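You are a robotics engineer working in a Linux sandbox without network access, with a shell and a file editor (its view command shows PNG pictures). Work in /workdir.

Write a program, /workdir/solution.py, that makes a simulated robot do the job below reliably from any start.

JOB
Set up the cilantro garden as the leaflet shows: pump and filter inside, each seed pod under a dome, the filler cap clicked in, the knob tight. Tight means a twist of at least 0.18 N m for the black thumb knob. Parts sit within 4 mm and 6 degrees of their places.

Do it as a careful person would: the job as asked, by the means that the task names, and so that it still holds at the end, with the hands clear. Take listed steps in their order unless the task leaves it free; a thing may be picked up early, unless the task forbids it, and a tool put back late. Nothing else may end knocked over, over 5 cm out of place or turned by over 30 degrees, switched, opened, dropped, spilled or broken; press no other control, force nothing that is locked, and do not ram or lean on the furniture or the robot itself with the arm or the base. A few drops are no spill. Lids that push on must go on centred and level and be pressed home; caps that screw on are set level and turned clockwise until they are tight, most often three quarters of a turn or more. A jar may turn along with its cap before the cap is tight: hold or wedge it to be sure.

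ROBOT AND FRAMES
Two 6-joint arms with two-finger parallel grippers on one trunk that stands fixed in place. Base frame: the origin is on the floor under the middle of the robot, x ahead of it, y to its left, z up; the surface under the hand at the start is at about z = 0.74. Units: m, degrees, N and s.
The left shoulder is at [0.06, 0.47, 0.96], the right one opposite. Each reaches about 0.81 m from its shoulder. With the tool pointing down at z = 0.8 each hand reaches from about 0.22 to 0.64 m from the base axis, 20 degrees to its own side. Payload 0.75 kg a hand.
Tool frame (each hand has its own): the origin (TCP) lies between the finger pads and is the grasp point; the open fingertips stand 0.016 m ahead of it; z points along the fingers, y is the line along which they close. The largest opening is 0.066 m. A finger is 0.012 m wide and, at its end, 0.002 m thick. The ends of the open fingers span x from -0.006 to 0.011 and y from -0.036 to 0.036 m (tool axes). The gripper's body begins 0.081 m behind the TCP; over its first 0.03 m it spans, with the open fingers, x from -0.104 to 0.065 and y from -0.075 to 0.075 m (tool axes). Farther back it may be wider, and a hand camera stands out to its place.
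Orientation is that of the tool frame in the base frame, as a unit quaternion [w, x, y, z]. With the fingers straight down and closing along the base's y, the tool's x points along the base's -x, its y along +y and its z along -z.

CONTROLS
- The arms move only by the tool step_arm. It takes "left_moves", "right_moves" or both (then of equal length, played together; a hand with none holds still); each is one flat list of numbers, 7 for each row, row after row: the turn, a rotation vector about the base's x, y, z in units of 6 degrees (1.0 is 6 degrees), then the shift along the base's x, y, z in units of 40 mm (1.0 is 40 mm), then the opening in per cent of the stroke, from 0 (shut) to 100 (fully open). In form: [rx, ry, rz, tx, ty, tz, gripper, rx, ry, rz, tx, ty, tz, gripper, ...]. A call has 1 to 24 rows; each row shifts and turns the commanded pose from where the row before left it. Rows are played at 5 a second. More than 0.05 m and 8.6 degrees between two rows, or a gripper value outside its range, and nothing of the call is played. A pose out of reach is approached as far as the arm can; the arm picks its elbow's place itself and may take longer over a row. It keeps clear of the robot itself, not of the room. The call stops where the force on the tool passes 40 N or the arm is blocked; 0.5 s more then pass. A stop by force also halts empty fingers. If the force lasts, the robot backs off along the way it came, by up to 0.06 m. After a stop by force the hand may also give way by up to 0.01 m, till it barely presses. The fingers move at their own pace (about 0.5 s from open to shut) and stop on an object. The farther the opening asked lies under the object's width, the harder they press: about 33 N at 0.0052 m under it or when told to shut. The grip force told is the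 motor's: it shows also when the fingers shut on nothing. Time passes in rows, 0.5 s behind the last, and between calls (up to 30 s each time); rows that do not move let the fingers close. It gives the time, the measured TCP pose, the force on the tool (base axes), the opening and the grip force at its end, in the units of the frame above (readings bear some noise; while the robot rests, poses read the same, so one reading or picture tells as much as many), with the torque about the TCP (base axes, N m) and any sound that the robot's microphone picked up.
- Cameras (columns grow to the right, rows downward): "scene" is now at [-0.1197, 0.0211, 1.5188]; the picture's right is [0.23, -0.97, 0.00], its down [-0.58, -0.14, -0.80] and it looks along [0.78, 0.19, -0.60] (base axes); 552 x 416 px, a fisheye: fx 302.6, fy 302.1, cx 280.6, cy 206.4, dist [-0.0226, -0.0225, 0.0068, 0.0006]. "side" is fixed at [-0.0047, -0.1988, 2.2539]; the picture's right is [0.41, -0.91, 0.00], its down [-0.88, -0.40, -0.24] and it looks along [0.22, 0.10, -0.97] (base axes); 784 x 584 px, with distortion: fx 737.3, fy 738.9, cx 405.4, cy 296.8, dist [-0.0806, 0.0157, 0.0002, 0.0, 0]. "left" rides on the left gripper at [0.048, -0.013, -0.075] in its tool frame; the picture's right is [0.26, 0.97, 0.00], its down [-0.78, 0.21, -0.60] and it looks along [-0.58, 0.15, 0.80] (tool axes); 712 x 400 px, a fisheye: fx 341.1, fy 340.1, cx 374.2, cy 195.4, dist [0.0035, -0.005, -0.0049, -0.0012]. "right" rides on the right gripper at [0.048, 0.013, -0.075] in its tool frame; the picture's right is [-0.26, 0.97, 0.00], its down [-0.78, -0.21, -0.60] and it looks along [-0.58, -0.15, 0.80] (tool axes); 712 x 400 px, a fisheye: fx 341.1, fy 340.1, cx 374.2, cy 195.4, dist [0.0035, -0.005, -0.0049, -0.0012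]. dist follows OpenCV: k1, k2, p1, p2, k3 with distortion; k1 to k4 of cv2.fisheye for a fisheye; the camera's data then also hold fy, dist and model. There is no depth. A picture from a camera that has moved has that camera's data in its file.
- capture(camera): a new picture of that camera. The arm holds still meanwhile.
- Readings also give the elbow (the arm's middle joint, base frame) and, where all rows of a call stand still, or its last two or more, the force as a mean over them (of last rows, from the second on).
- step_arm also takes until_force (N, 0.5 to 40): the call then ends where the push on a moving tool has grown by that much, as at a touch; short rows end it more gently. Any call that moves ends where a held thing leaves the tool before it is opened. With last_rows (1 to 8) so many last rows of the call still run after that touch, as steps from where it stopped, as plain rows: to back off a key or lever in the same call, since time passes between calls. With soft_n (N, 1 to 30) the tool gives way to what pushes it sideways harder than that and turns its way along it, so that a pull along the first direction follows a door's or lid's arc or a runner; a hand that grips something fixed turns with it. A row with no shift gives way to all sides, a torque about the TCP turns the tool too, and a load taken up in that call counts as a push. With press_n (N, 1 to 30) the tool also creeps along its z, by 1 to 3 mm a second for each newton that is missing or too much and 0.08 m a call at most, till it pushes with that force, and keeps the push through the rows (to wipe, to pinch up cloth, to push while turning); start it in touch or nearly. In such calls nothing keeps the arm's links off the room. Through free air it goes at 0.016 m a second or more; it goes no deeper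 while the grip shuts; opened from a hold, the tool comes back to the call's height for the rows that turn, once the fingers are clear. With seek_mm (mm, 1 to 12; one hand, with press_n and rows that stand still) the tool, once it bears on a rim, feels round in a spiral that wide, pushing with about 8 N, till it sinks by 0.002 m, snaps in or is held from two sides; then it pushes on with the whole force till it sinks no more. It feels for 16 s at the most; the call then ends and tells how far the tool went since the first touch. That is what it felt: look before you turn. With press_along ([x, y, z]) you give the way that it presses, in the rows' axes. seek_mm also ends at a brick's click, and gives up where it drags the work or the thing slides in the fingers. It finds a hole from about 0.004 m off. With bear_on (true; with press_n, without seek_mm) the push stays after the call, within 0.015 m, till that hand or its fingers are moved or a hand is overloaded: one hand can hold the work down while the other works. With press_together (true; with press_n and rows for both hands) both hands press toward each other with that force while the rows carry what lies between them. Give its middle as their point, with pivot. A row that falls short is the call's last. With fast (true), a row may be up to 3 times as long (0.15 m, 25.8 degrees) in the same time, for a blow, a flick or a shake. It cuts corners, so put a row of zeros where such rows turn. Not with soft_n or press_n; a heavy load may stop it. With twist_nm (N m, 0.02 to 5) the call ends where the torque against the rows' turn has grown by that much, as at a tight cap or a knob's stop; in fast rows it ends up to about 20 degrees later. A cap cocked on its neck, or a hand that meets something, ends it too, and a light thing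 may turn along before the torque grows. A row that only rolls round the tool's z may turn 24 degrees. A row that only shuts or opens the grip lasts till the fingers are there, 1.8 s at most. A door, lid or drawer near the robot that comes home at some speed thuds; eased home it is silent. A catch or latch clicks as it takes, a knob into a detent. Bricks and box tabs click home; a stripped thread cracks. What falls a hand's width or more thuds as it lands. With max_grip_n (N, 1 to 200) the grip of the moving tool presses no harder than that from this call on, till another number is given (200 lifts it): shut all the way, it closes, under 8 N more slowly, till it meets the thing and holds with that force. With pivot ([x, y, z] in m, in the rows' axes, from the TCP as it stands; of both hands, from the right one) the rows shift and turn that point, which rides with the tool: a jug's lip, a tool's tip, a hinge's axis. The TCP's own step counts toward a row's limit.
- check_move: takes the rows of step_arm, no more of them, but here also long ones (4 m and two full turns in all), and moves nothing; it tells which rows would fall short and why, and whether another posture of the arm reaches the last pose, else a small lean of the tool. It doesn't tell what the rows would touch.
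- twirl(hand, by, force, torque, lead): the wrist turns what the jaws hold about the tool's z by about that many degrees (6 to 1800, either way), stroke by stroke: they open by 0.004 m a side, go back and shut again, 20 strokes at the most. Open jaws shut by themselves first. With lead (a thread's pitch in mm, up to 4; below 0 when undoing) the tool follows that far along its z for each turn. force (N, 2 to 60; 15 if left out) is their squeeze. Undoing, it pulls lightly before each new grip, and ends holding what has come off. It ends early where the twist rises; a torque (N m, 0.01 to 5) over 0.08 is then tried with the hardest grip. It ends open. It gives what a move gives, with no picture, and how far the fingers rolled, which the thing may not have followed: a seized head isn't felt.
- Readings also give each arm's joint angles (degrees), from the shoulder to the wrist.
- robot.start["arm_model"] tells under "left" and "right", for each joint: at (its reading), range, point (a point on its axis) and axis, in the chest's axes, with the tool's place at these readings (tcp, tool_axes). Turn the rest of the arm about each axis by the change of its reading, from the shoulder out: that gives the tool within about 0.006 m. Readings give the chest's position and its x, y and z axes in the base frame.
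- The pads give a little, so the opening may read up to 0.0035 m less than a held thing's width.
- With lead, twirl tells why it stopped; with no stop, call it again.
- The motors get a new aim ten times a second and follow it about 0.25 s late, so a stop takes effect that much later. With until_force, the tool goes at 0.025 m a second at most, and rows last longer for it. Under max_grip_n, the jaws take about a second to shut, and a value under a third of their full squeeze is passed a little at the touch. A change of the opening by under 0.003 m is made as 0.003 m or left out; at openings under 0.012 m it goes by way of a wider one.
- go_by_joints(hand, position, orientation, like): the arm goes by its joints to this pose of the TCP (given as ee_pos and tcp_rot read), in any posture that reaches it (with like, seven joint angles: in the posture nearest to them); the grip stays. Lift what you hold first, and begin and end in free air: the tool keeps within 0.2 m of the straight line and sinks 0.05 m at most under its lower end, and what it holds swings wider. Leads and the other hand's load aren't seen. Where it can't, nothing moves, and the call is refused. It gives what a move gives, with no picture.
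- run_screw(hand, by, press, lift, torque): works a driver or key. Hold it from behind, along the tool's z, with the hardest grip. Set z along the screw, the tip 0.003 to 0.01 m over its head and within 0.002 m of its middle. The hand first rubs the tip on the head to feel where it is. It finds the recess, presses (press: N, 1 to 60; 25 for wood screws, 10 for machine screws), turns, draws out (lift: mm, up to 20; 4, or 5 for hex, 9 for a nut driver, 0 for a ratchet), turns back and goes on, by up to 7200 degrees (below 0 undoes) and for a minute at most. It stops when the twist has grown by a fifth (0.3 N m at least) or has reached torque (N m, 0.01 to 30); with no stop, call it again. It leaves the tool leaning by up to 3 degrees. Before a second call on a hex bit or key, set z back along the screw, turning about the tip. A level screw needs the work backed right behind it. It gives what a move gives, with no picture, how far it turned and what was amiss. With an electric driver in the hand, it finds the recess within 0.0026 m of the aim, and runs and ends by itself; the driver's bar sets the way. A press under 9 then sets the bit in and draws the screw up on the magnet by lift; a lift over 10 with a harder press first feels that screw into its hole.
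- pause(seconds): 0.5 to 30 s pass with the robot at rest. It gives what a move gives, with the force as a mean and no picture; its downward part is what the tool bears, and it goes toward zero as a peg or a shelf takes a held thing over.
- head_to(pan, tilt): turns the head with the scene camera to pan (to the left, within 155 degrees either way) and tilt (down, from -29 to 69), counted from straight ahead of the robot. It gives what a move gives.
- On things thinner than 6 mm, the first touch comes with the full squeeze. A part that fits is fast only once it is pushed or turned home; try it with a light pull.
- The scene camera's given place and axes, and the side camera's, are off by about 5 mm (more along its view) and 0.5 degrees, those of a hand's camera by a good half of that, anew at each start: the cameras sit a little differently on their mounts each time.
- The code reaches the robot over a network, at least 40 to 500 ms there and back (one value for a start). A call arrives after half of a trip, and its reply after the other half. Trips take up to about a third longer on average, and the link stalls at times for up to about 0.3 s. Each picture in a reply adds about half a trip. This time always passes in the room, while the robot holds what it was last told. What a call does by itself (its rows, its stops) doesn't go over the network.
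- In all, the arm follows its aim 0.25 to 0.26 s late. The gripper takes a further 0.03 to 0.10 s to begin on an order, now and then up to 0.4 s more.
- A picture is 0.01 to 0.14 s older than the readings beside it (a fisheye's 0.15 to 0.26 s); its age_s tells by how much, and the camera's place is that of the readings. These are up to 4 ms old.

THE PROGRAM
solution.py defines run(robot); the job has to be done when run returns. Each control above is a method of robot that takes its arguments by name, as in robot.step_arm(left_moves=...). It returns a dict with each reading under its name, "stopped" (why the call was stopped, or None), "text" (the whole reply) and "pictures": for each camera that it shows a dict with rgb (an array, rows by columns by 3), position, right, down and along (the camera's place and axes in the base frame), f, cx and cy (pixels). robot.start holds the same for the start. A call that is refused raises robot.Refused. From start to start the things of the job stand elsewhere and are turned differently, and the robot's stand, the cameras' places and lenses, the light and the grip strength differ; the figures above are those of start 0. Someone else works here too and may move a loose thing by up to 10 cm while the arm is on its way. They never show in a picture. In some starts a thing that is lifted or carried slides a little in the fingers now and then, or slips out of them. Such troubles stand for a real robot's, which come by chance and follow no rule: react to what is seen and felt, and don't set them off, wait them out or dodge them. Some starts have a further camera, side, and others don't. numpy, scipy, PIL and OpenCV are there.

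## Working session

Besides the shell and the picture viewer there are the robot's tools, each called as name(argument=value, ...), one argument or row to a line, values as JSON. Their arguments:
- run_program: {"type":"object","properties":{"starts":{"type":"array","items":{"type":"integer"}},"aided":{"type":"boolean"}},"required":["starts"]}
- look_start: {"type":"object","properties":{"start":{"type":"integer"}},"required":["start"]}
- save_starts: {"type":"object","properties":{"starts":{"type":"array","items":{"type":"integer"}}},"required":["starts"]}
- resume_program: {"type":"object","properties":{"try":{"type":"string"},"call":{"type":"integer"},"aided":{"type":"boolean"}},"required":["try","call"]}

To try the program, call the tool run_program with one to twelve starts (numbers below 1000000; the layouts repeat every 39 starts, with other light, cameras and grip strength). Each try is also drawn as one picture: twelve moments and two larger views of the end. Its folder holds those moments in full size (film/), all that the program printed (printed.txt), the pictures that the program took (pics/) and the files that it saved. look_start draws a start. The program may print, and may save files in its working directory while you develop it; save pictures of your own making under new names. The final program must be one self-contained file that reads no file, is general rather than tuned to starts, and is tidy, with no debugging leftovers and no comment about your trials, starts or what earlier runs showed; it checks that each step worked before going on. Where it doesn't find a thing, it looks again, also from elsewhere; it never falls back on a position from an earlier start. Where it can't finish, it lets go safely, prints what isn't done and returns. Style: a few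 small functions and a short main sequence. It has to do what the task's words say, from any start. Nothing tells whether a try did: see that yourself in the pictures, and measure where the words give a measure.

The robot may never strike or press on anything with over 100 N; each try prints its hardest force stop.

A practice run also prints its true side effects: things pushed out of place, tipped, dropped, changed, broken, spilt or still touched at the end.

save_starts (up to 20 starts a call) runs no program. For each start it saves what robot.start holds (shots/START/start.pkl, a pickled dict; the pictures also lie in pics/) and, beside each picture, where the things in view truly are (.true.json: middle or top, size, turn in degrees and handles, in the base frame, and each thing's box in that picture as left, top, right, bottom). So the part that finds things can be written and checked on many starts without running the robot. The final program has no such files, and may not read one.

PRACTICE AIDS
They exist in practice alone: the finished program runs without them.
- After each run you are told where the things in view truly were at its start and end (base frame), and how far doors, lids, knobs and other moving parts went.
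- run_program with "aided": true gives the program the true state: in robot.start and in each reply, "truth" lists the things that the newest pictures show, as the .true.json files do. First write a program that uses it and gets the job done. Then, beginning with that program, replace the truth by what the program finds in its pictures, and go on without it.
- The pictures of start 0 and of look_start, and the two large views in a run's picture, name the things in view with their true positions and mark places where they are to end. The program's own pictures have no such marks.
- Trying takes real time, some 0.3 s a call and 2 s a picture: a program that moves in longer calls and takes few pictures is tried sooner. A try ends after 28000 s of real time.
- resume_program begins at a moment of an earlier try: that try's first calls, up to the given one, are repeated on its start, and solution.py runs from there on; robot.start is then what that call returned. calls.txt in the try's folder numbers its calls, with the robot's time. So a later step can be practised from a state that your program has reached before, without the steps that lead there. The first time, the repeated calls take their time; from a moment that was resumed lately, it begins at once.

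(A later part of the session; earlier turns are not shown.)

```bash
cd /workdir/dev; tail -c +29001 src/6*; cat src/7* src/8*
```

```text
# ---------------------------------------------------------------- bringing the tank within reach

BENCHES = 0.313 + 0.032j, 0.286 + 0.012j
SHELF = pose((0.115, 0.0, 0.833))
PINCHES = [(complex(x, y), 0) for x in (-0.1, -0.055, 0.055, 0.1) for y in (-0.0571, 0.0571)] + [
    (-0.0571j, 0), (-0.1463, 90), (0.1463, 90)]


def track_garden(world):
    """Finds the tank with all that is on it again, from the head. Gives that view."""
    for arm in world.arms:
        if not arm.parked:
            park(world, arm)
    view, tank = world.picture(), world.of(TANK)[0]
    garden, hidden, fits = Group([tank] + [t for t in world.garden() if t is not tank], TANK, DECK), hidden_by([world.plate]), []
    for x, y, yaw in grid((0, -0.07, 0.07), (0, -0.07, 0.07), (0, -14, 14, -28, 28)):
        T = pose(tank.pose[:3, 3] + [x, y, 0], (0, 0, yaw)) @ pose(-tank.pose[:3, 3]) @ tank.pose
        fits.append(view.fit(garden, T, [0.04, 0.04, 0.001, 0.1, 0.1, 8], [0.04, 0.04, 0, 0, 0, 8], hidden))
    T, share, _ = max(fits, key=lambda fit: fit[1])
    DBG("locate", view, tank, T, share)
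    if share < 0.3:
        raise Trouble("the tank is lost")
    world.move_garden(flatten(T, tank.pose) @ inv(tank.pose))
    return view


def slide(place, turn, pinch, shift):
    """The tank's place and turn (complex numbers) after a point of it is pulled along a straight line."""
    lever = pinch * turn
    before = np.angle(lever * np.conj(shift))
    after = 2 * np.arctan(np.tan(before / 2) * np.exp(-np.abs(shift * lever) / (np.abs(lever) ** 2 + 0.09 ** 2)))
    swing = np.exp(1j * (after - before))
    return place + lever + shift - lever * swing, turn * swing


def tank_pose(place, turn):
    return pose((place.real, place.imag, TABLE), (0, 0, np.angle(turn, deg=True)))


def find_bench(world):
    """The first of the places for the tank that leaves the block alone."""
    for bench in BENCHES:
        tank = Thing(TANK, tank_pose(bench, 1j))
        if all(tank.distance(apply(block.pose, BLOCK.shape.points)).min() > 0.01 for block in world.of(BLOCK)):
            break
    return bench


def off_bench(bench, place, turn):
    """How far the tank is from standing crosswise at the bench, with the post's socket in reach of the left arm."""
    socket = np.abs(place + 0.044j * turn - complex(*shoulder("left")[:2]))
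    return np.abs(place - bench) + 0.12 * np.abs(turn.real) + 4 * np.maximum(0, socket - 0.532)


def reach_for(start, end):
    """How far from its shoulder the nearer arm has to reach for a pull."""
    spans = [np.maximum(*(np.abs(point - complex(*shoulder(side)[:2])) for point in (start, end))) for side in SIGN]
    return np.minimum(*spans) + (end.real < 0.25)


def pulls(world, tank, bench):
    """Plans of two pulls that bring the tank to the bench, the best first.

    Gives for each the first pinch, the tank's poses in the first pull and in both, and the things in the way."""
    start = complex(*tank.pose[:2, 3]), complex(*tank.pose[:2, 0])
    spots, span = np.array([p for p, _ in PINCHES]), np.arange(-0.3, 0.301, 0.015)
    k, shift = (x.ravel() for x in np.meshgrid(np.arange(len(spots)), (span[:, None] + 1j * span).ravel()))
    held = start[0] + spots[k] * start[1]
    far = reach_for(held, held + shift)
    k, shift = (x[(far < max(0.585, far.min() + 0.012)) & (np.abs(shift) > 0.01)] for x in (k, shift))
    place, turn = (x[:, None] for x in slide(*start, spots[k], shift))
    held, goal = place + spots * turn, bench + spots * 1j * np.sign(turn.imag)
    second = np.where((reach_for(held, goal) < 0.585) & (off_bench(bench, place, turn) > 0.012), goal - held, 0)
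    cost = (8 * np.maximum(0.01, off_bench(bench, *slide(place, turn, spots, second))) + off_bench(bench, place, turn) / 2
            + np.abs(shift)[:, None] + np.abs(second) + 0.1 * (second != 0))
    i, j = np.unravel_index(np.argsort(cost, None)[:4000], cost.shape)
    shares = np.linspace(0, 1, 9)
    places, turns = np.concatenate([slide(*start, spots[k[i], None], shift[i, None] * shares),
                                    slide(place[i], turn[i], spots[j, None], second[i, j, None] * shares)], 2)
    others = [thing for thing in world.things if thing not in world.garden() and thing.pose[2, 3] < 0.8]
    gaps = []
    for thing in others:
        rim = apply(thing.pose, thing.shape.points[::len(thing.shape.points) // 16]) @ [1, 1j, 0]
        local = (rim - places[..., None]) / turns[..., None]
        gaps.append(np.maximum(np.abs(local.real) - 0.152, np.abs(local.imag) - 0.06).min(2))
    gaps, stays = np.array(gaps), np.array([thing.kind is BLOCK for thing in others])
    wanted = np.where(stays[:, None], np.minimum(gaps[..., 0] - 0.002, 0.006), np.clip(gaps[..., 0] - 0.002, 0.012, 0.025))
    blocked = gaps[..., 1:].min(2) < wanted
    corners = places[..., None] + turns[..., None] * (grid((-0.152, 0, 0.152), (-0.06, 0.06)) @ [1, 1j])
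    room = world.room[tuple(np.moveaxis(cells(np.stack([corners.real, corners.imag, 0 * corners.real], -1)), -1, 0))].min(2)
    fine = (room.min(1) > min(0.02, room[0, 0] - 0.004)) & (corners.real.min((1, 2)) > 0.215)
    cost = cost[i, j] + (0.1 + 2 * np.array([thing.shape.radius for thing in others]) + 9 * stays) @ blocked + 5 * ~fine
    for n in np.argsort(cost)[:300]:
        poses = [tank_pose(*state) for state in zip(places[n], turns[n])]
        yield PINCHES[k[i[n]]], poses[:9], poses, [thing for thing, hit in zip(others, blocked[:, n]) if hit]


def best_pinch(world, tank, pinch, poses, blockers):
    """The arm and the tool's pose in the tank's frame for a pull, or None."""
    grips = pose((pinch[0].real, pinch[0].imag, 0.043)) @ spin(2, pinch[1] + np.array([0, 180]))
    tools = (grips[:, None] @ spin(1, 180 + np.arange(-30, 31, 10)) @ inv(PAD)).reshape(-1, 4, 4)
    path = np.array(poses)[::2, None] @ tools
    costs = np.array([effort(world, arm, path, 0.024, tank, *blockers).sum(0)
                      + NO_WAY * (np.abs(np.diff(arm.joints(path), axis=0)).max((0, 2)) > 90) for arm in world.arms])
    side, k = np.unravel_index(costs.argmin(), costs.shape)
    return (world.arms[side], tools[k]) if costs.min() < NO_WAY else None


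def pull(world, tank, arm, tool, poses):
    arm.opening = 100
    travel(world, arm, backed(tank.pose @ tool, 0.07))
    seen = locate(world, look(world, arm), tank)
    if seen is None:
        return
    arm.opening = 100 * 0.026 / OPEN
    arm.line(backed(seen @ tool, 0.045))
    arm.settle(backed(seen @ tool, 0.045), 0.003, 1)
    arm.line(seen @ tool, pace=0.012)
    arm.settle(seen @ tool, 0.002, 2)
    arm.spread(0, max_grip_n=200)
    arm.line(*(T @ tool for T in poses[1:]), pace=0.012)
    lag = (poses[-1] @ tool - arm.hand())[:3, 3] * [1, 1, 0]
    DBG("pull", arm, poses[-1] @ tool)
    arm.shift(lag, 3)
    arm.shift(-0.8 * lag, 2)
    world.move_garden(poses[-1] @ inv(tank.pose))
    arm.spread(0.026)
    arm.line(backed(arm.hand(), 0.06), pace=0.015)


def bring_tank(world):
    """Pulls the tank to where both hands reach all of it. The deck waits on the robot's base meanwhile."""
    for _ in range(24):
        tank, deck, bench = world.of(TANK)[0], world.of(DECK)[0], find_bench(world)
        if off_bench(bench, complex(*tank.pose[:2, 3]), complex(*tank.pose[:2, 0])) < 0.025:
            return
        if deck.pose[2, 3] < 0.8:
            spot = SHELF @ spin(2, 90 * np.sign(deck.pose[1, 0]))
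            plan = best_grasp(world, deck, raised(spot, 0.008))
            DBG("plan", deck, plan)
            if plan[0] >= NO_WAY:
                put_aside(world, deck, (bench.real, np.sign(deck.pose[1, 3]) * 0.3, 0), then=raised(spot, 0.008))
                continue
            pick(world, deck, *plan[1:])
            set_down(world, plan[1], spot)
        for pinch, poses, swept, blockers in pulls(world, tank, bench):
            how = best_pinch(world, tank, pinch, poses, blockers)
            if how and all(best_grasp(world, thing, thing.pose)[0] < NO_WAY for thing in blockers):
                break
        else:
            raise Trouble("there is no way to pull the tank near")
        DBG("pulls", pinch, swept, blockers, how)
        if blockers:
            side = -1 if blockers[0].kind in (BASKET, POD, DOME) else 1
            taken = [apply(T, TANK.shape.points * [1.12, 1.3, 1]) for T in swept]
            put_aside(world, blockers[0], (0.4, 0.35 * side, 0), taken)
        else:
            pull(world, tank, *how, poses)
            track_garden(world)
    raise Trouble("the tank does not come near")


# ---------------------------------------------------------------- the job

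OUTLOOKS = [(0.27, 0.38, 0.97, 0, -20), (0.42, 0.38, 0.97, 0, -5), (0.42, 0.2, 0.97, 0, 0), (0.27, 0.2, 0.97, 10, -20),
            (0.33, 0.05, 0.95, 55, 0), (0.4, 0.1, 0.93, -10, 25), (0.4, 0.1, 0.96, -55, 0)]
PLACES = [(0.4, 0.1, TABLE), (0.35, -0.35, TABLE), (0.35, 0.4, TABLE), (0.58, -0.2, TABLE), (0.58, 0.3, TABLE)]


def survey(world):
    for arm in world.arms:
        arm.play(arm.curved(arm.hand(), down((0.25, 0.42 * SIGN[arm.side], 1.1))))
    world.robot.head_to(pan=0, tilt=55)
    views = [world.picture()]
    for arm in world.arms:
        sign = SIGN[arm.side]
        for x, y, z, yaw, pitch in OUTLOOKS:
            T = down((x, sign * y, z), sign * (np.degrees(np.arctan2(y - 0.47, x - 0.06)) + yaw), pitch)
            arm.play(arm.curved(arm.hand(), T))
            views.append(world.picture(arm))
        arm.play(arm.curved(arm.hand(), down((0.25, 0.42 * sign, 1.1))))
    world.survey(views)


def look_around(world, place):
    """Up to three views of one hand on a place, from different sides."""
    ways = grid(range(0, 360, 20), (-20, 0, 20, 35), (0.04, 0.11), (0.16, 0.23))
    tools = np.array([down(place, yaw, pitch) @ pose((back, 0, -height)) for yaw, pitch, back, height in ways])
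    cost = (ways[:, 1] / 25) ** 2 + 10 * ways[:, 2:].sum(1) + NO_WAY * (world.clearance(carried(tools, hand_points(OPEN))) < 0.025)
    arm = min(world.arms, key=lambda a: np.sort(cost + strain(a, tools))[:40].sum())
    cost, views = cost + strain(arm, tools), []
    while len(views) < 3 and cost.min() < NO_WAY:
        arm.opening = 100
        travel(world, arm, tools[cost.argmin()])
        views.append(world.picture(arm))
        cost += NO_WAY * (np.cos(np.radians(ways[:, 0] - ways[cost.argmin(), 0])) > 0.6)
    return views


def search(world, views):
    """Looks for all that is missing in these views, and then from place after place. A find is looked at from near."""
    for place in [None] + PLACES:
        wanted = [kind for kind in [TANK] + STEPS if world.lacks(kind)]
        if wanted and place:
            views += look_around(world, np.array(place))
        for kind in wanted:
            while world.lacks(kind) and world.find_stray(views, kind, 0.1 if place is PLACES[-1] else 0.17):
                near = look_around(world, world.things[-1].middle())
                world.things.pop()
                views += near
                if not world.find_stray(near or views, kind, 0.1 if place is PLACES[-1] else 0.17):
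                    break
    for view in views:
        world.sight(view)
    world.adjust()
    DBG("map", world)


def recover(world, thing):
    """Frees the hands and maps anew what may have moved, above all this thing."""
    views = [track_garden(world)]
    for arm in world.arms:
        if arm.load:
            unload(world, arm)
    if thing and thing.kind is not TANK:
        views += look_around(world, thing.middle())
    if thing in world.things and thing.kind is not TANK:
        seen = [T for T in (locate(world, view, thing, True) for view in views[1:]) if T is not None]
        on_table = apply(thing.pose, thing.shape.points)[:, 2].min() < TABLE + 0.001
        if thing.home is None and len(seen) > 1 and (thing.kind.is_long or not on_table and thing.kind is not DOME):
            world.forget(thing)
            thing.pose = flatten(seen[0], thing.pose) if on_table else seen[0]
        elif thing.home is None or not seen and (thing.kind is not DOME or world.find_stray(views, DOME, 0.3)):
            for other in [other for other in world.garden() if other.kind.on is thing.kind] + [thing]:
                world.take(other)
    search(world, views)


def jobs(world):
    """The kinds and homes that are still to be done, in the leaflet's order."""
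    return [(kind, home) for kind in STEPS for home in kind.homes if not any(thing.home is home for thing in world.things)]


def assemble(world):
    troubles = []
    for _ in range(60):
        try:
            if troubles:
                recover(world, troubles[-1])
            DBG("step", world, jobs(world)[0][0].name if jobs(world) else "tighten")
            if not jobs(world):
                return tighten(world)
            if world.of(DECK) and world.of(DECK)[0].home is None:
                bring_tank(world)
            install(world, *jobs(world)[0])
            troubles = []
        except (Trouble, world.robot.Refused) as trouble:
            print("Trouble:", trouble)
            troubles.append(getattr(trouble, "thing", None))
            if len(troubles) > 6:
                raise


def withdraw(world):
    """Lays down what the hands hold and takes them clear."""
    for arm in world.arms:
        try:
            if arm.load:
                unload(world, arm)
            if not arm.parked:
                park(world, arm)
        except Exception as trouble:
            print(f"The {arm.side} hand is not clear:", trouble)


def main(robot):
    world = World(robot)
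    try:
        survey(world)
        DBG("step", world, "surveyed")
        search(world, [])
        assemble(world)
    except Exception as trouble:
        DBG("error", traceback.format_exc())
        print("Stopped:", trouble)
    withdraw(world)
    left = [kind.name for kind, _ in jobs(world)] + ["tightening the knob"] * (not world.tight)
    print("Not done: " + ", ".join(left) if left else "The garden is set up.")
```

```bash
cd /workdir; ls runs | tail -10; grep -n -A40 "step deck" runs/040_start62/log.txt 2>/dev/null | cut -c1-220 | head -70
```

```text
039_start61
039_start94
040_start158
040_start159
040_start162
040_start169
040_start175
040_start62
040_start63
040_start65
```

```bash
cd /workdir/dev; cat t21.py; echo ----; cat t22.py; echo ----; cat lib.py; ls
```

```text
from lib import *
import lib
lib.DBG=lambda k,*a: print(k,*a) if k=='strays' else None
for run,c,a,b,k in [('039_start24',None,692,702,KNOB),('039_start24',None,708,717,KNOB),('039_start123',None,710,719,KNOB),('039_start123',None,691,691,KNOB),('039_start24',None,643,643,KNOB),('039_start119',None,708,708,KNOB)]:
    n=max(int(f[-8:-4]) for f in glob.glob(f'../runs/{run}/ck*.bin') if int(f[-8:-4])<a);w=ck(run,n);w.things=[t for t in w.things if t.kind is not k]
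    V=views_of(run,a,b);t0=time.time();print(run,a,end=' ');w.find_stray(V,k,.17);print(time.time()-t0)
----
from lib import *
import lib,re
lib.DBG=lambda k,*a: print(' | '.join(a[0][:3])) if k=='strays' else None
for d in sorted(glob.glob('../runs/03[1679]_start*')):
    run=d.split('/')[-1];L=open(d+'/log.txt').read();seen=set()
    ev=[(int(m[0]),m[1],m[2],m[3]) for m in re.findall(r'^ *(\d+) +\d+ found +(\w+) (<.*>) (\S+)',L,re.M) if int(m[0])>50]
    for (n0,k0,_,_),(n,k,p,s) in zip(ev,ev[1:]):
        if k0!=k or n-n0>16 or n==n0 or k in seen or BY[k].is_long: continue
        seen.add(k);k=BY[k]
        try:
            c=max(int(f[-8:-4]) for f in glob.glob(f'../runs/{run}/ck*.bin') if int(f[-8:-4])<n0);w=ck(run,c);V=views_of(run,n0+1,n)
            nxt=min(int(f[-8:-4]) for f in glob.glob(f'../runs/{run}/ck*.bin') if int(f[-8:-4])>=n);w=ck(run,nxt)
        except Exception as e: continue
        xy=np.array(p[1:].split()[:2],float)/1e3;t=min(w.of(k),key=lambda t:norm(t.pose[:2,3]-xy));w.things.remove(t)
        print(run,n,k.name,p,s,end=' -> ');w.find_stray(V,k,.17)
----
import glob,pickle,sys,time
def DBG(*a): pass
exec(''.join(open(f).read() for f in sorted(glob.glob('/workdir/dev/src/[1-8]_*.py'))))
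from plot import grid as sheet, panel
np.set_printoptions(precision=4, suppress=True, linewidth=170)
def bright(im,g=.75,top=230): return np.clip(255*(im/top)**g,0,255).astype(np.uint8)
def draw(view,items,scale=2,crop=None,hidden=None):
    im=cv2.resize(bright(view.rgb),None,fx=scale,fy=scale,interpolation=cv2.INTER_CUBIC);pts=[]
    for k,(shape,T) in enumerate(items):
        P,D=view.edges(shape,T,hidden);uv=(view.project(P)+.5)*scale-.5;pts.append(uv)
        for u in uv: cv2.circle(im,tuple(np.round(u*16).astype(int)),12,[(255,0,255),(0,255,255),(255,255,0),(0,255,0)][k%4],-1,cv2.LINE_AA,4)
    if crop:
        c=np.vstack(pts);c=(c.min(0)+c.max(0))/2 if len(c) else np.array([356,200])*scale
        im=cv2.getRectSubPix(im,crop,tuple(float(v) for v in np.round(c)))
    return im
def label(im,t): cv2.putText(im,str(t),(4,14),0,.45,(255,255,255),3);cv2.putText(im,str(t),(4,14),0,.45,(200,0,0),1);return im
def show(ims,n): sheet(ims,n,'/workdir/tmp/m.png')
NAMES={'garden tank':'tank','green deck':'deck','water pump':'pump','blue filter':'filter','net basket':'basket','cilantro seed pod':'pod','clear dome':'dome'}
def truths(l): return [(NAMES[t['name']],pose([*t['centre'][:2],t['foot_top_z'][0]],[0,0,t['yaw']])) for t in l['truth']]
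class Fake:
    def __init__(s,start): s.start=start
BY={k.name:k for ks in KINDS for k in ks}
def surveyed(st):
    Vs,Ts,wood=pickle.load(open(f'/workdir/tmp/sv_{st}.pkl','rb'));V=[]
    for lens,T,free in Vs: v=View(lens);v.pose=T;v.free=free;V.append(v)
    return V,[Thing(BY[n],T) for n,T in Ts],wood
class FakeRobot:
    start=pickle.load(open('/workdir/shots/0/start.pkl','rb'))
def offline(st):
    V,T,maps=surveyed(st);w=World(FakeRobot);w.things=T;w.wood,w.room,w.table=maps;w.bare=w.wood>0;return w,V

def spied(run):
    import ast
    L=open((glob.glob(f'/workdir/runs/{run}/spy.txt')+glob.glob(f'/workdir/runs/{run}*/spy.txt'))[0]).read().split('\n');out={}
    for a,b in zip(L[::2],L[1::2]):
        d={'head':a,'text':b}
        for part in b.strip().split(' | '):
            k,_,v=part.partition(': ')
            try: d[k]=ast.literal_eval(v)
            except Exception: pass
        out[int(a.split()[0])]=d
    return out
def q_of(r,side):
    w,*ax=r[side+'_tcp_rot'];return backward(side,pose(r[side+'_ee_pos'],unit(np.array(ax))*2*np.degrees(np.arctan2(norm(ax),w))))
def jac(side,q):
    T=forward(side,q);out=[]
    for d in np.eye(6)*1e-3:
        U=forward(side,q+d);out.append(np.r_[(U-T)[:3,3],np.radians(untwist(U@inv(T))[3:])]/np.radians(1e-3))
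    return np.array(out).T
def ck(run,n):
    import zlib,io
    d={'robot':FakeRobot}
    for k in [k for ks in KINDS+[(PLATE,)] for k in ks]:
        d['k'+k.name],d['s'+k.name]=k,k.shape
        for i,h in enumerate(k.homes): d['h%d'%i+k.name]=h
    for nm,c in globals().items():
        if isinstance(c,type): d['c'+nm]=c
    u=pickle.Unpickler(io.BytesIO(zlib.decompress(open(glob.glob(f'/workdir/runs/{run}*/ck{n:04d}.bin')[0],'rb').read())));u.persistent_load=d.get;return u.load()

def mm(T): return '(%.1f %.1f %.1f | %.1f %.1f %.1f)' % (*(untwist(T) * ([1e3] * 3 + [1] * 3)),)
def diff(A, B): return '[%.1f %.1f %.1f | %.1f %.1f %.1f]' % (*(A - B)[:3, 3] * 1e3, *untwist(A @ inv(B))[3:])
def at(T): return '<%.0f %.0f %.0f y%.0f l%.0f>' % (*T[:3, 3] * 1e3, heading(T), lean(T))
def views_of(run,a,b):
    d=glob.glob(f'/workdir/runs/{run}')[0];out={}
    for s in pickle.load(open(d+'/shots.pkl','rb')):
        if a<=s['n']<=b and s['arm'] and s['n'] not in out:
            v=View(dict(s['lens'],rgb=cv2.imread(d+'/'+s['file'])[...,::-1].copy()));v.pose=s['pose'];v.free=np.unpackbits(s['free'])[:v.free.size].reshape(v.free.shape);v.unknown=v.bare=v.free;v.n=s['n'];v.things=s['things'];v.truth=s['truth'];out[s['n']]=v
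    return list(out.values())
a.py
base.py
build.py
calib.py
cam.py
crops.py
dimfit.py
dims.py
dry.py
e.py
ed.py
fake.py
fing.py
fing2.py
fitdims.py
harness.py
lg.sh
lib.py
plot.py
replay.py
sh.py
shapes.py
sp.py
src
stat.py
t1.py
t10.py
t11.py
t12.py
t13.py
t14.py
t15.py
t16.py
t17.py
t18.py
t19.py
t2.py
t20.py
t21.py
t22.py
t23.py
t24.py
t25.py
t26.py
t27.py
t28.py
t29.py
t3.py
t30.py
t4.py
t5.py
t6.py
t7.py
t8.py
t9.py
tries.py
vis.py
why.py
x.py
x_dome.py
x_drop.py
x_lamp.py
```

```bash
cd /workdir; grep -n "Trouble\| step \|trouble" runs/040_start62/log.txt | cut -c1-160 | head -50; echo; awk '/step.*deck/{f=1} f{print; n++} n>70{exit}' runs/040_start62/log.txt | grep -v " view \| route " | cut -c1-200
```

```text
3:  48    73 step    ===== surveyed cpu 67
8:  48    73 step    ===== pump cpu 67
29:Trouble: the knob slipped out of the fingers
36: 146   302 step    ===== pump cpu 99
56: 198   405 step    ===== filter cpu 108
73: 238   475 step    ===== deck cpu 113
101: 297   581 step    ===== basket cpu 119
106:Trouble: the basket slipped out of the fingers
113: 331   647 step    ===== basket cpu 133
124: 351   685 step    ===== basket cpu 136
135: 375   726 step    ===== basket cpu 139
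146: 396   765 step    ===== basket cpu 142
157: 416   800 step    ===== pod cpu 145
168: 437   836 step    ===== pod cpu 149
179: 460   879 step    ===== pod cpu 152
190: 481   914 step    ===== pod cpu 155
201: 502   952 step    ===== dome cpu 157
207:Trouble: the dome slipped out of the fingers
214: 536  1023 step    ===== dome cpu 174
226: 558  1072 step    ===== dome cpu 179
239: 583  1124 step    ===== dome cpu 182
252: 605  1167 step    ===== dome cpu 185
264: 630  1217 step    ===== gauge cpu 189
270:Trouble: the gauge slipped out of the fingers
282: 716  1428 step    ===== gauge cpu 239
286:Trouble: the gauge is not where it was
300: 795  1644 step    ===== gauge cpu 294
301:Trouble: a gauge is missing
310: 850  1787 step    ===== gauge cpu 329
311:Trouble: a gauge is missing
322: 914  1958 step    ===== gauge cpu 370
323:Trouble: a gauge is missing
335: 979  2131 step    ===== gauge cpu 413
352:1023  2219 step    ===== cap cpu 424
366:1046  2267 step    ===== post cpu 429
378:1070  2316 step    ===== lamp cpu 434
400:1121  2412 step    ===== knob cpu 444
420:1205  2610 step    ===== tighten cpu 449

 238   475 step    ===== deck cpu 113
 238   475 plan    deck <115 1 833 y-90 l0> cost 2.6 ('left', '<117 1 864 y180 l180>', 0.014)
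 241   482 locate  deck share 0.89 [-0.2 0.2 -1.4 | 0.1 -0.0 0.2]
 245   488 grip    deck left gap 13.4 grip 32.7 [-0.4 0.8 0.2 | -0.0 -0.1 0.0]
 249   494 hold    deck share 0.87 [0.4 0.0 -0.0 | -0.0 -0.2 0.0]
 253   500 over    deck to home (14.7 -26.7 7.2 | -0.2 -0.0 12.0) to aim (0.9 1.1 0.2 | -0.2 0.0 0.0) gap 13.4 F [ 0.6  5.5 -1.7] 
 254   504 in      deck to home (2.7 -23.2 8.7 | -1.0 -0.2 0.4) to aim (2.7 -7.2 1.7 | -1.0 -0.2 0.4) gap 13.4 F [-2.6  1.6 -5.1] 
 257   506 hold    deck share 0.88 [0.0 -0.0 -0.0 | -0.1 0.0 -0.4]
 261   513 over    deck to home (14.0 -26.0 7.9 | 0.2 -0.2 12.2) to aim (0.3 2.0 0.9 | 0.1 -0.2 0.2) gap 13.4 F [ 3.9 -4.3 -3.7] 
 262   516 in      deck to home (-1.1 -17.0 9.0 | -0.7 -0.1 0.6) to aim (-1.1 -1.0 2.0 | -0.7 -0.1 0.6) gap 13.4 F [-0.4 -0.7 -4.4] 
 263   520 in      deck to home (-0.0 -5.6 0.8 | -0.9 -0.2 0.2) to aim (-0.0 -5.6 0.8 | -0.9 -0.2 0.2) gap 13.4 F [ 2.5 -2.7 -2.3] 
 264   523 in      deck to home (-1.0 -6.9 0.5 | -1.1 0.0 0.3) to aim (-1.0 -6.9 0.5 | -1.1 0.0 0.3) gap 13.4 F [ 1.17 -1.26 -0.67] 
 267   526 hold    deck share 0.87 [-0.0 0.1 -0.0 | 0.2 0.1 0.1]
 271   532 over    deck to home (14.1 -26.4 6.5 | 0.2 -0.1 11.8) to aim (0.4 1.5 -0.5 | 0.1 -0.1 -0.2) gap 13.4 F [-0.1  3.5 -2.7] 
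 272   536 in      deck to home (3.4 -23.1 10.2 | -1.0 0.2 0.1) to aim (3.4 -7.1 3.2 | -1.0 0.2 0.1) gap 13.4 F [-3.5  1.1 -5.1] 
 275   539 hold    deck share 0.89 [0.0 -0.2 -0.1 | -0.4 -0.0 -0.3]
 278   544 over    deck to home (14.1 -26.4 12.3 | -0.0 -0.2 12.2) to aim (0.4 1.5 5.3 | -0.1 -0.2 0.2) gap 13.8 F [-2.1 10.2 16.8] 
 279   547 in      deck to home (2.4 -15.5 -0.2 | 0.2 -0.0 -0.4) to aim (2.4 0.5 -7.2 | 0.2 -0.0 -0.4) gap 13.4 F [-0.7 -3.5 -1.7] 
 280   552 in      deck to home (3.7 -5.0 -1.1 | -0.2 -0.4 -0.4) to aim (3.7 -5.0 -1.1 | -0.2 -0.4 -0.4) gap 13.4 F [-0.5 -1.2  8.8] 
 281   554 in      deck to home (3.7 -4.9 -1.1 | -0.2 -0.4 -0.4) to aim (3.7 -4.9 -1.1 | -0.2 -0.4 -0.4) gap 13.4 F [-0.93  1.86 12.02] 
 284   557 hold    deck share 0.89 [-0.5 0.1 1.9 | 0.3 0.8 0.5]
 288   563 over    deck to home (15.6 -27.0 6.8 | 0.2 -0.3 12.0) to aim (1.7 0.7 -0.2 | 0.1 -0.3 -0.0) gap 13.4 F [ 2.7 -4.6 -3.4] 
 289   566 in      deck to home (-1.1 -13.0 7.2 | -0.3 -0.2 0.2) to aim (-1.1 3.0 0.2 | -0.3 -0.2 0.2) gap 13.4 F [-0.9 -1.4 -4.2] 
 290   571 in      deck to home (-0.4 -3.3 -0.4 | -0.5 -0.2 -0.1) to aim (-0.4 -3.3 -0.4 | -0.5 -0.2 -0.1) gap 13.4 F [ 1.  -4.  -2.2] 
 291   573 in      deck to home (-1.0 -4.1 -0.3 | -0.5 0.1 -0.1) to aim (-1.0 -4.1 -0.3 | -0.5 0.1 -0.1) gap 13.4 F [-0.45  0.42 -0.89] 
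 297   581 locate  deck share 0.86 [0.0 -0.0 -0.6 | 0.2 0.1 0.0]
 297   581 locate  tank share 0.99 [-0.7 0.8 -1.3 | 0.2 0.0 0.1]
 297   581 seat    deck (-0.5 -0.4 0.6 | -0.0 0.0 0.1) 0.9
 297   581 step    ===== basket cpu 119
 297   581 plan    basket <466 -424 740 y1 l0> cost 2.3 ('right', '<469 -424 787 y-179 l180>', 0.041)
 301   590 locate  basket share 0.84 [-0.2 0.3 -0.0 | -0.0 -0.1 0.0]
 306   598 grip    basket right gap 39.8 grip 19.4 [1.2 -1.2 -1.1 | -0.1 -0.1 -0.0]
FORCED DROP basket <462 -385 851 y7 l0>
Trouble: the basket slipped out of the fingers
 313   609 locate  tank share 0.78 [-2.3 0.3 0.1 | 0.0 -0.0 0.1]
 322   627 strays  ['17.5 <463 -385 740 y0 l0>', '6.2 <467 -390 784 y0 l180>']
 322   627 found   basket <463 -385 740 y0 l0> 17.48
 331   647 strays  ['17.6 <462 -385 740 y0 l0>']
 331   647 found   basket <462 -385 740 y0 l0> 17.58
 331   647 map     22 things
 331   647 step    ===== basket cpu 133
 331   647 plan    basket <390 -448 740 y1 l0> cost 2.3 ('right', '<393 -448 787 y-179 l180>', 0.041)
 334   658 locate  basket share 0.78 [0.2 0.3 0.1 | -0.0 -0.1 0.0]
 338   664 grip    basket right gap 39.8 grip 19.7 [-0.6 -0.1 -1.3 | -0.2 0.0 -0.2]
 342   672 hold    basket share 0.84 [0.5 0.6 -0.5 | 0.7 -0.7 -0.0]
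 342   672 locate  deck share 0.98 [0.5 0.2 0.6 | -0.1 0.1 0.1]
 344   675 over    basket to home (0.4 -0.3 38.8 | 0.1 0.2 -0.1) to aim (0.5 -0.3 0.8 | 0.1 0.2 -0.1) gap 39.8 F [-2.6 -2.6 -0.2] 
 346   679 in      basket to home (-1.4 -0.6 4.2 | -0.1 0.4 -0.2) to aim (-1.4 -0.6 -3.8 | -0.1 0.4 -0.2) gap 39.8 F [-0.38 -0.98  0.66] 
 351   685 locate  basket share 0.86 [0.9 -0.4 0.3 | 0.5 -0.8 -0.0]
 351   685 locate  deck share 0.93 [0.4 -0.1 0.4 | -0.0 0.0 0.1]
 351   685 seat    basket (0.3 0.5 -0.2 | 0.8 0.5 -0.1) 0.6
 351   685 step    ===== basket cpu 136
 351   685 plan    basket <436 -536 740 y-1 l0> cost 4.3 ('right', '<442 -533 785 y-151 l160>', 0.041)
 354   691 locate  basket share 0.85 [-0.3 0.7 0.1 | -0.0 -0.0 0.0]
 359   698 grip    basket right gap 39.7 grip 19.4 [-1.3 0.4 -1.0 | -0.2 0.0 -0.1]
 364   710 hold    basket share 0.90 [-0.3 -0.4 0.1 | -0.3 0.5 -0.0]
 364   710 locate  deck share 0.97 [0.3 -0.5 -0.1 | 0.1 -0.1 0.2]
 368   716 over    basket to home (0.3 -0.3 37.2 | -0.1 0.1 0.2) to aim (0.4 -0.3 -0.8 | -0.1 0.1 0.2) gap 39.7 F [ 3.3  7.5 -1.1] 
 370   720 in      basket to home (0.1 2.0 6.5 | -0.2 0.3 -0.1) to aim (0.1 2.0 -1.5 | -0.2 0.3 -0.1) gap 39.7 F [0.32 4.14 5.59] 
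 375   726 locate  basket share 0.74 [-0.3 -0.5 0.4 | 0.4 0.2 -0.0]
 375   726 locate  deck share 0.91 [0.3 -0.7 0.4 | 0.1 -0.1 0.1]
 375   726 seat    basket (-0.1 -0.5 -0.3 | -0.3 0.3 -0.1) 0.5
 375   726 step    ===== basket cpu 139
 375   726 plan    basket <462 -385 740 y1 l0> cost 2.3 ('right', '<465 -385 787 y-179 l180>', 0.041)
 379   737 locate  basket share 0.78 [-0.2 0.1 -0.1 | -0.0 -0.0 -0.0]
 384   745 grip    basket right gap 39.1 grip 19.3 [0.5 1.0 0.1 | 0.1 0.0 0.0]
 388   753 hold    basket share 0.82 [-0.0 -0.0 -0.1 | 0.1 0.1 0.0]
 388   753 locate  deck share 0.95 [0.1 -0.7 0.5 | -0.0 0.1 0.1]
 389   755 over    basket to home (0.4 0.1 39.0 | -0.1 0.2 -0.5) to aim (0.4 0.0 1.0 | -0.1 0.2 -0.5) gap 39.1 F [ 0.3 -0.6  1.6] 
 391   759 in      basket to home (-1.4 -0.0 4.7 | 0.3 -0.4 0.5) to aim (-1.4 -0.0 -3.3 | 0.3 -0.4 0.5) gap 39.1 F [0.56 1.86 1.2 ] 
 396   765 locate  basket share 0.91 [0.2 -1.0 0.1 | 0.1 -0.6 0.0]
```

```bash
cd /workdir; grep -n "strays\|found\|rouble" runs/040_start158/log.txt runs/040_start159/log.txt | grep -i -B1 -A1 gauge | cut -c1-260 | head -60
```

```text
runs/040_start158/log.txt:52: 195   333 found   pod <330 -185 740 y-0 l0> 8.69
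runs/040_start158/log.txt:252:Trouble: the gauge slipped out of the fingers
runs/040_start158/log.txt:254: 612  1014 strays  ['3.7 <325 212 748 y15 l84>']
--
runs/040_start158/log.txt:259: 663  1124 strays  ['3.8 <329 212 748 y15 l84>', '2.7 <337 203 795 y0 l180>', '2.6 <347 151 748 y-163 l84>']
runs/040_start158/log.txt:260: 663  1124 found   gauge <337 203 795 y0 l180> 2.70
runs/040_start158/log.txt:261: 673  1150 strays  ['2.6 <374 206 748 y-82 l84>', '2.2 <333 201 795 y0 l180>']
runs/040_start158/log.txt:262: 673  1150 found   gauge <374 206 748 y-82 l84> 2.63
runs/040_start158/log.txt:266:Trouble: there is no way to move the gauge
runs/040_start158/log.txt:271: 686  1184 strays  ['3.8 <377 206 748 y-83 l84>']
runs/040_start158/log.txt:272: 686  1184 found   gauge <377 206 748 y-83 l84> 3.76
runs/040_start158/log.txt:273: 697  1209 strays  ['3.3 <377 206 748 y-83 l84>']
runs/040_start158/log.txt:274: 697  1209 found   gauge <377 206 748 y-83 l84> 3.31
runs/040_start158/log.txt:278:Trouble: there is no way to move the gauge
runs/040_start158/log.txt:283: 710  1245 strays  ['3.7 <377 206 748 y-83 l84>']
runs/040_start158/log.txt:284: 710  1245 found   gauge <377 206 748 y-83 l84> 3.69
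runs/040_start158/log.txt:285: 721  1271 strays  []
--
runs/040_start158/log.txt:290: 773  1392 strays  ['5.5 <377 206 748 y-83 l84>', '4.1 <333 201 795 y0 l180>']
runs/040_start158/log.txt:291: 773  1392 found   gauge <377 206 748 y-83 l84> 5.48
runs/040_start158/log.txt:292: 783  1419 strays  ['3.1 <377 206 748 y-83 l84>', '2.4 <333 202 795 y-0 l180>', '2.0 <287 134 832 y128 l84>', '1.6 <320 121 832 y171 l84>']
runs/040_start158/log.txt:293: 783  1419 found   gauge <377 206 748 y-83 l84> 3.14
runs/040_start158/log.txt:297:Trouble: there is no way to move the gauge
runs/040_start158/log.txt:302: 796  1457 strays  ['3.1 <334 121 832 y-160 l84>']
--
runs/040_start158/log.txt:305: 828  1528 strays  ['4.9 <377 206 748 y-84 l84>']
runs/040_start158/log.txt:306: 828  1528 found   gauge <377 206 748 y-84 l84> 4.90
runs/040_start158/log.txt:307: 838  1554 strays  []
--
runs/040_start158/log.txt:309: 859  1607 strays  ['4.3 <333 201 795 y0 l180>']
runs/040_start158/log.txt:310: 859  1607 found   gauge <333 201 795 y0 l180> 4.26
runs/040_start158/log.txt:311: 869  1637 strays  ['3.4 <377 206 748 y-84 l84>', '2.4 <332 202 795 y-0 l180>', '1.6 <318 162 869 y0 l180>', '1.5 <317 121 832 y171 l84>']
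runs/040_start158/log.txt:312: 869  1637 found   gauge <377 206 748 y-84 l84> 3.39
runs/040_start158/log.txt:316:Trouble: there is no way to move the gauge
runs/040_start158/log.txt:321: 882  1676 strays  ['3.6 <377 206 748 y-84 l84>']
runs/040_start158/log.txt:322: 882  1676 found   gauge <377 206 748 y-84 l84> 3.65
runs/040_start158/log.txt:323: 893  1702 strays  []
runs/040_start158/log.txt:324: 904  1726 strays  ['5.0 <377 206 748 y-83 l84>']
runs/040_start158/log.txt:325: 904  1726 found   gauge <377 206 748 y-83 l84> 4.98
runs/040_start158/log.txt:326: 915  1756 strays  []
--
runs/040_start158/log.txt:330: 956  1857 strays  ['4.9 <332 202 795 y-0 l180>', '4.2 <322 198 740 y-0 l0>', '4.1 <376 206 748 y-84 l84>']
runs/040_start158/log.txt:331: 956  1857 found   gauge <332 202 795 y-0 l180> 4.86
runs/040_start158/log.txt:332: 966  1890 strays  ['3.6 <377 205 748 y-84 l84>', '2.8 <333 201 795 y-0 l180>']
runs/040_start158/log.txt:333: 966  1890 found   gauge <377 205 748 y-84 l84> 3.56
runs/040_start158/log.txt:337:Trouble: there is no way to move the gauge
runs/040_start158/log.txt:342: 979  1929 strays  ['3.7 <377 206 748 y-84 l84>', '3.0 <286 134 832 y128 l84>']
runs/040_start158/log.txt:343: 979  1929 found   gauge <377 206 748 y-84 l84> 3.74
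runs/040_start158/log.txt:344: 990  1955 strays  []
--
runs/040_start158/log.txt:349:1042  2086 strays  ['5.4 <377 206 748 y-84 l84>', '4.6 <333 202 795 y0 l180>', '1.8 <324 180 822 y-36 l84>']
runs/040_start158/log.txt:350:1042  2086 found   gauge <377 206 748 y-84 l84> 5.44
runs/040_start158/log.txt:351:1052  2114 strays  ['3.4 <376 206 748 y-84 l84>', '2.3 <333 202 795 y0 l180>', '1.6 <318 119 832 y170 l84>']
runs/040_start158/log.txt:352:1052  2114 found   gauge <376 206 748 y-84 l84> 3.35
runs/040_start158/log.txt:356:Trouble: there is no way to move the gauge
runs/040_start158/log.txt:371:    raise Trouble(f"there is no way to move the {kind.name}", thing)
runs/040_start158/log.txt:372:<run_path>.Trouble: there is no way to move the gauge
runs/040_start159/log.txt:1:  48    58 found   basket <535 -228 740 y0 l0> 0.24
runs/040_start159/log.txt:19:Trouble: the gauge slipped out of the fingers
runs/040_start159/log.txt:21:  93   156 strays  []
```

```bash
cd /workdir; for k in deck pump filter basket pod dome gauge cap post lamp; do echo -n "$k: "; cat runs/03[0-9]_start*/log.txt runs/040_start*/log.txt 2>/dev/null | grep " seat  *$k " | awk '{print $NF}' | sort -n | awk '{a[NR]=$1} END{printf "n=%d med=%s p90=%s top:",NR,a[int(NR/2)],a[int(NR*.9)]; for(i=NR-11;i<=NR;i++) printf " %s",a[i]; print ""}'; done; cat runs/03[0-9]_start*/log.txt runs/040_start*/log.txt | grep -B6 " seat  *deck " | grep " in  *deck" | awk '{print $7,$8,$9}' | tr -d '(' | awk '{printf "%.1f/%.1f ", sqrt($1*$1+$2*$2),$3}'
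```

```text
deck: n=50 med=1.0 p90=1.9 top: 1.3 1.3 1.5 1.6 1.6 1.8 1.9 2.0 2.2 2.2 2.4 2.9
pump: n=53 med=1.1 p90=1.5 top: 1.4 1.4 1.4 1.5 1.5 1.5 1.6 1.8 2.0 2.5 3.1 3.1
filter: n=53 med=1.0 p90=1.4 top: 1.2 1.3 1.3 1.3 1.4 1.4 1.6 1.6 2.1 6.6 6.6 6.9
basket: n=198 med=0.8 p90=1.4 top: 1.5 1.5 1.6 1.6 1.6 1.7 1.7 1.8 1.9 1.9 2.0 2.4
pod: n=188 med=1.3 p90=1.9 top: 2.1 2.2 2.2 2.2 2.3 2.5 2.6 2.7 2.7 3.3 3.7 4.5
dome: n=181 med=2.0 p90=3.4 top: 3.9 4.0 4.0 4.2 4.3 4.4 4.6 4.8 5.8 6.4 7.1 7.4
gauge: n=41 med=0.7 p90=1.1 top: 0.9 1.0 1.0 1.0 1.0 1.1 1.1 1.3 1.5 1.8 1.9 2.0
cap: n=41 med=1.8 p90=2.2 top: 2.0 2.1 2.1 2.2 2.2 2.2 2.2 2.2 2.3 2.5 2.6 2.7
post: n=41 med=1.7 p90=2.6 top: 2.3 2.4 2.5 2.5 2.5 2.5 2.6 2.7 2.7 2.7 2.8 3.1
lamp: n=44 med=2.0 p90=4.7 top: 3.2 3.4 3.6 3.8 4.4 4.7 4.7 4.8 5.2 5.3 5.4 5.8
12.9/7.3 0.9/1.2 0.7/1.2 10.3/6.0 0.8/1.2 0.5/1.2 12.1/6.3 0.5/1.7 0.7/0.8 14.0/8.0 0.7/1.8 1.1/0.7 15.1/9.6 0.5/1.1 0.5/1.4 12.9/7.5 0.4/0.9 0.6/1.0 9.5/4.3 1.4/1.0 0.8/0.8 12.6/10.3 0.2/1.2 0.2/1.2 11.2/6.5 0.9/2.0 0.3/1.0 8.1/11.7 0.5/1.3 0.9/1.4 8.4/9.2 0.7/1.0 0.8/1.1 13.1/5.3 0.6/0.5 0.1/0.4 13.0/5.3 2.6/1.2 2.7/1.2 11.8/7.5 0.5/0.7 1.0/0.7 11.0/9.9 0.5/1.1 0.6/1.2 12.9/9.2 0.4/1.6 0.4/1.3 7.7/9.0 0.8/1.0 0.9/0.9 14.3/7.0 0.5/0.9 0.3/0.7 11.2/7.8 0.5/1.7 0.4/0.8 14.0/8.2 1.2/1.0 1.1/0.8 11.2/5.5 1.1/1.8 0.7/0.7 9.1/6.6 1.3/1.2 1.0/0.8 12.9/8.4 0.0/1.0 0.3/0.8 8.1/9.0 0.9/2.5 0.7/2.4 11.2/3.7 0.5/1.6 0.9/0.7 9.2/9.0 0.4/1.0 0.1/1.0 9.9/10.2 1.2/0.9 1.2/0.7 10.9/8.9 0.4/0.8 0.8/0.8 11.0/5.4 1.1/1.0 0.7/0.5 9.0/12.3 0.5/2.4 0.4/2.5 13.2/5.6 0.9/1.1 0.4/0.9 12.8/9.8 2.2/2.8 1.9/2.1 9.2/4.4 0.5/1.1 0.6/1.0 12.5/8.2 0.3/0.6 0.8/0.5 14.0/4.7 1.7/1.6 1.7/1.3 12.5/8.2 1.5/0.9 1.0/0.1 12.2/7.0 0.2/0.8 0.4/0.6 10.8/9.0 0.8/2.0 0.5/1.6 8.9/4.8 4.7/2.2 4.9/2.2 13.7/8.1 0.5/0.4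 0.6/0.3 14.0/4.7 1.2/1.2 1.1/0.4 7.6/10.1 0.4/0.9 0.4/0.1 9.9/8.3 0.3/0.6 1.0/0.5 13.8/5.8 4.2/1.3 4.2/1.2 11.9/5.6 0.6/1.8 0.1/1.6 11.5/3.1 0.6/1.2 0.6/1.2 9.0/9.2 0.4/0.9 0.3/1.0 13.0/7.2 3.3/-0.4 4.2/-0.3 9.3/10.2 0.2/0.6 0.7/0.1 9.4/8.6 1.3/0.7 1.0/0.6 
```

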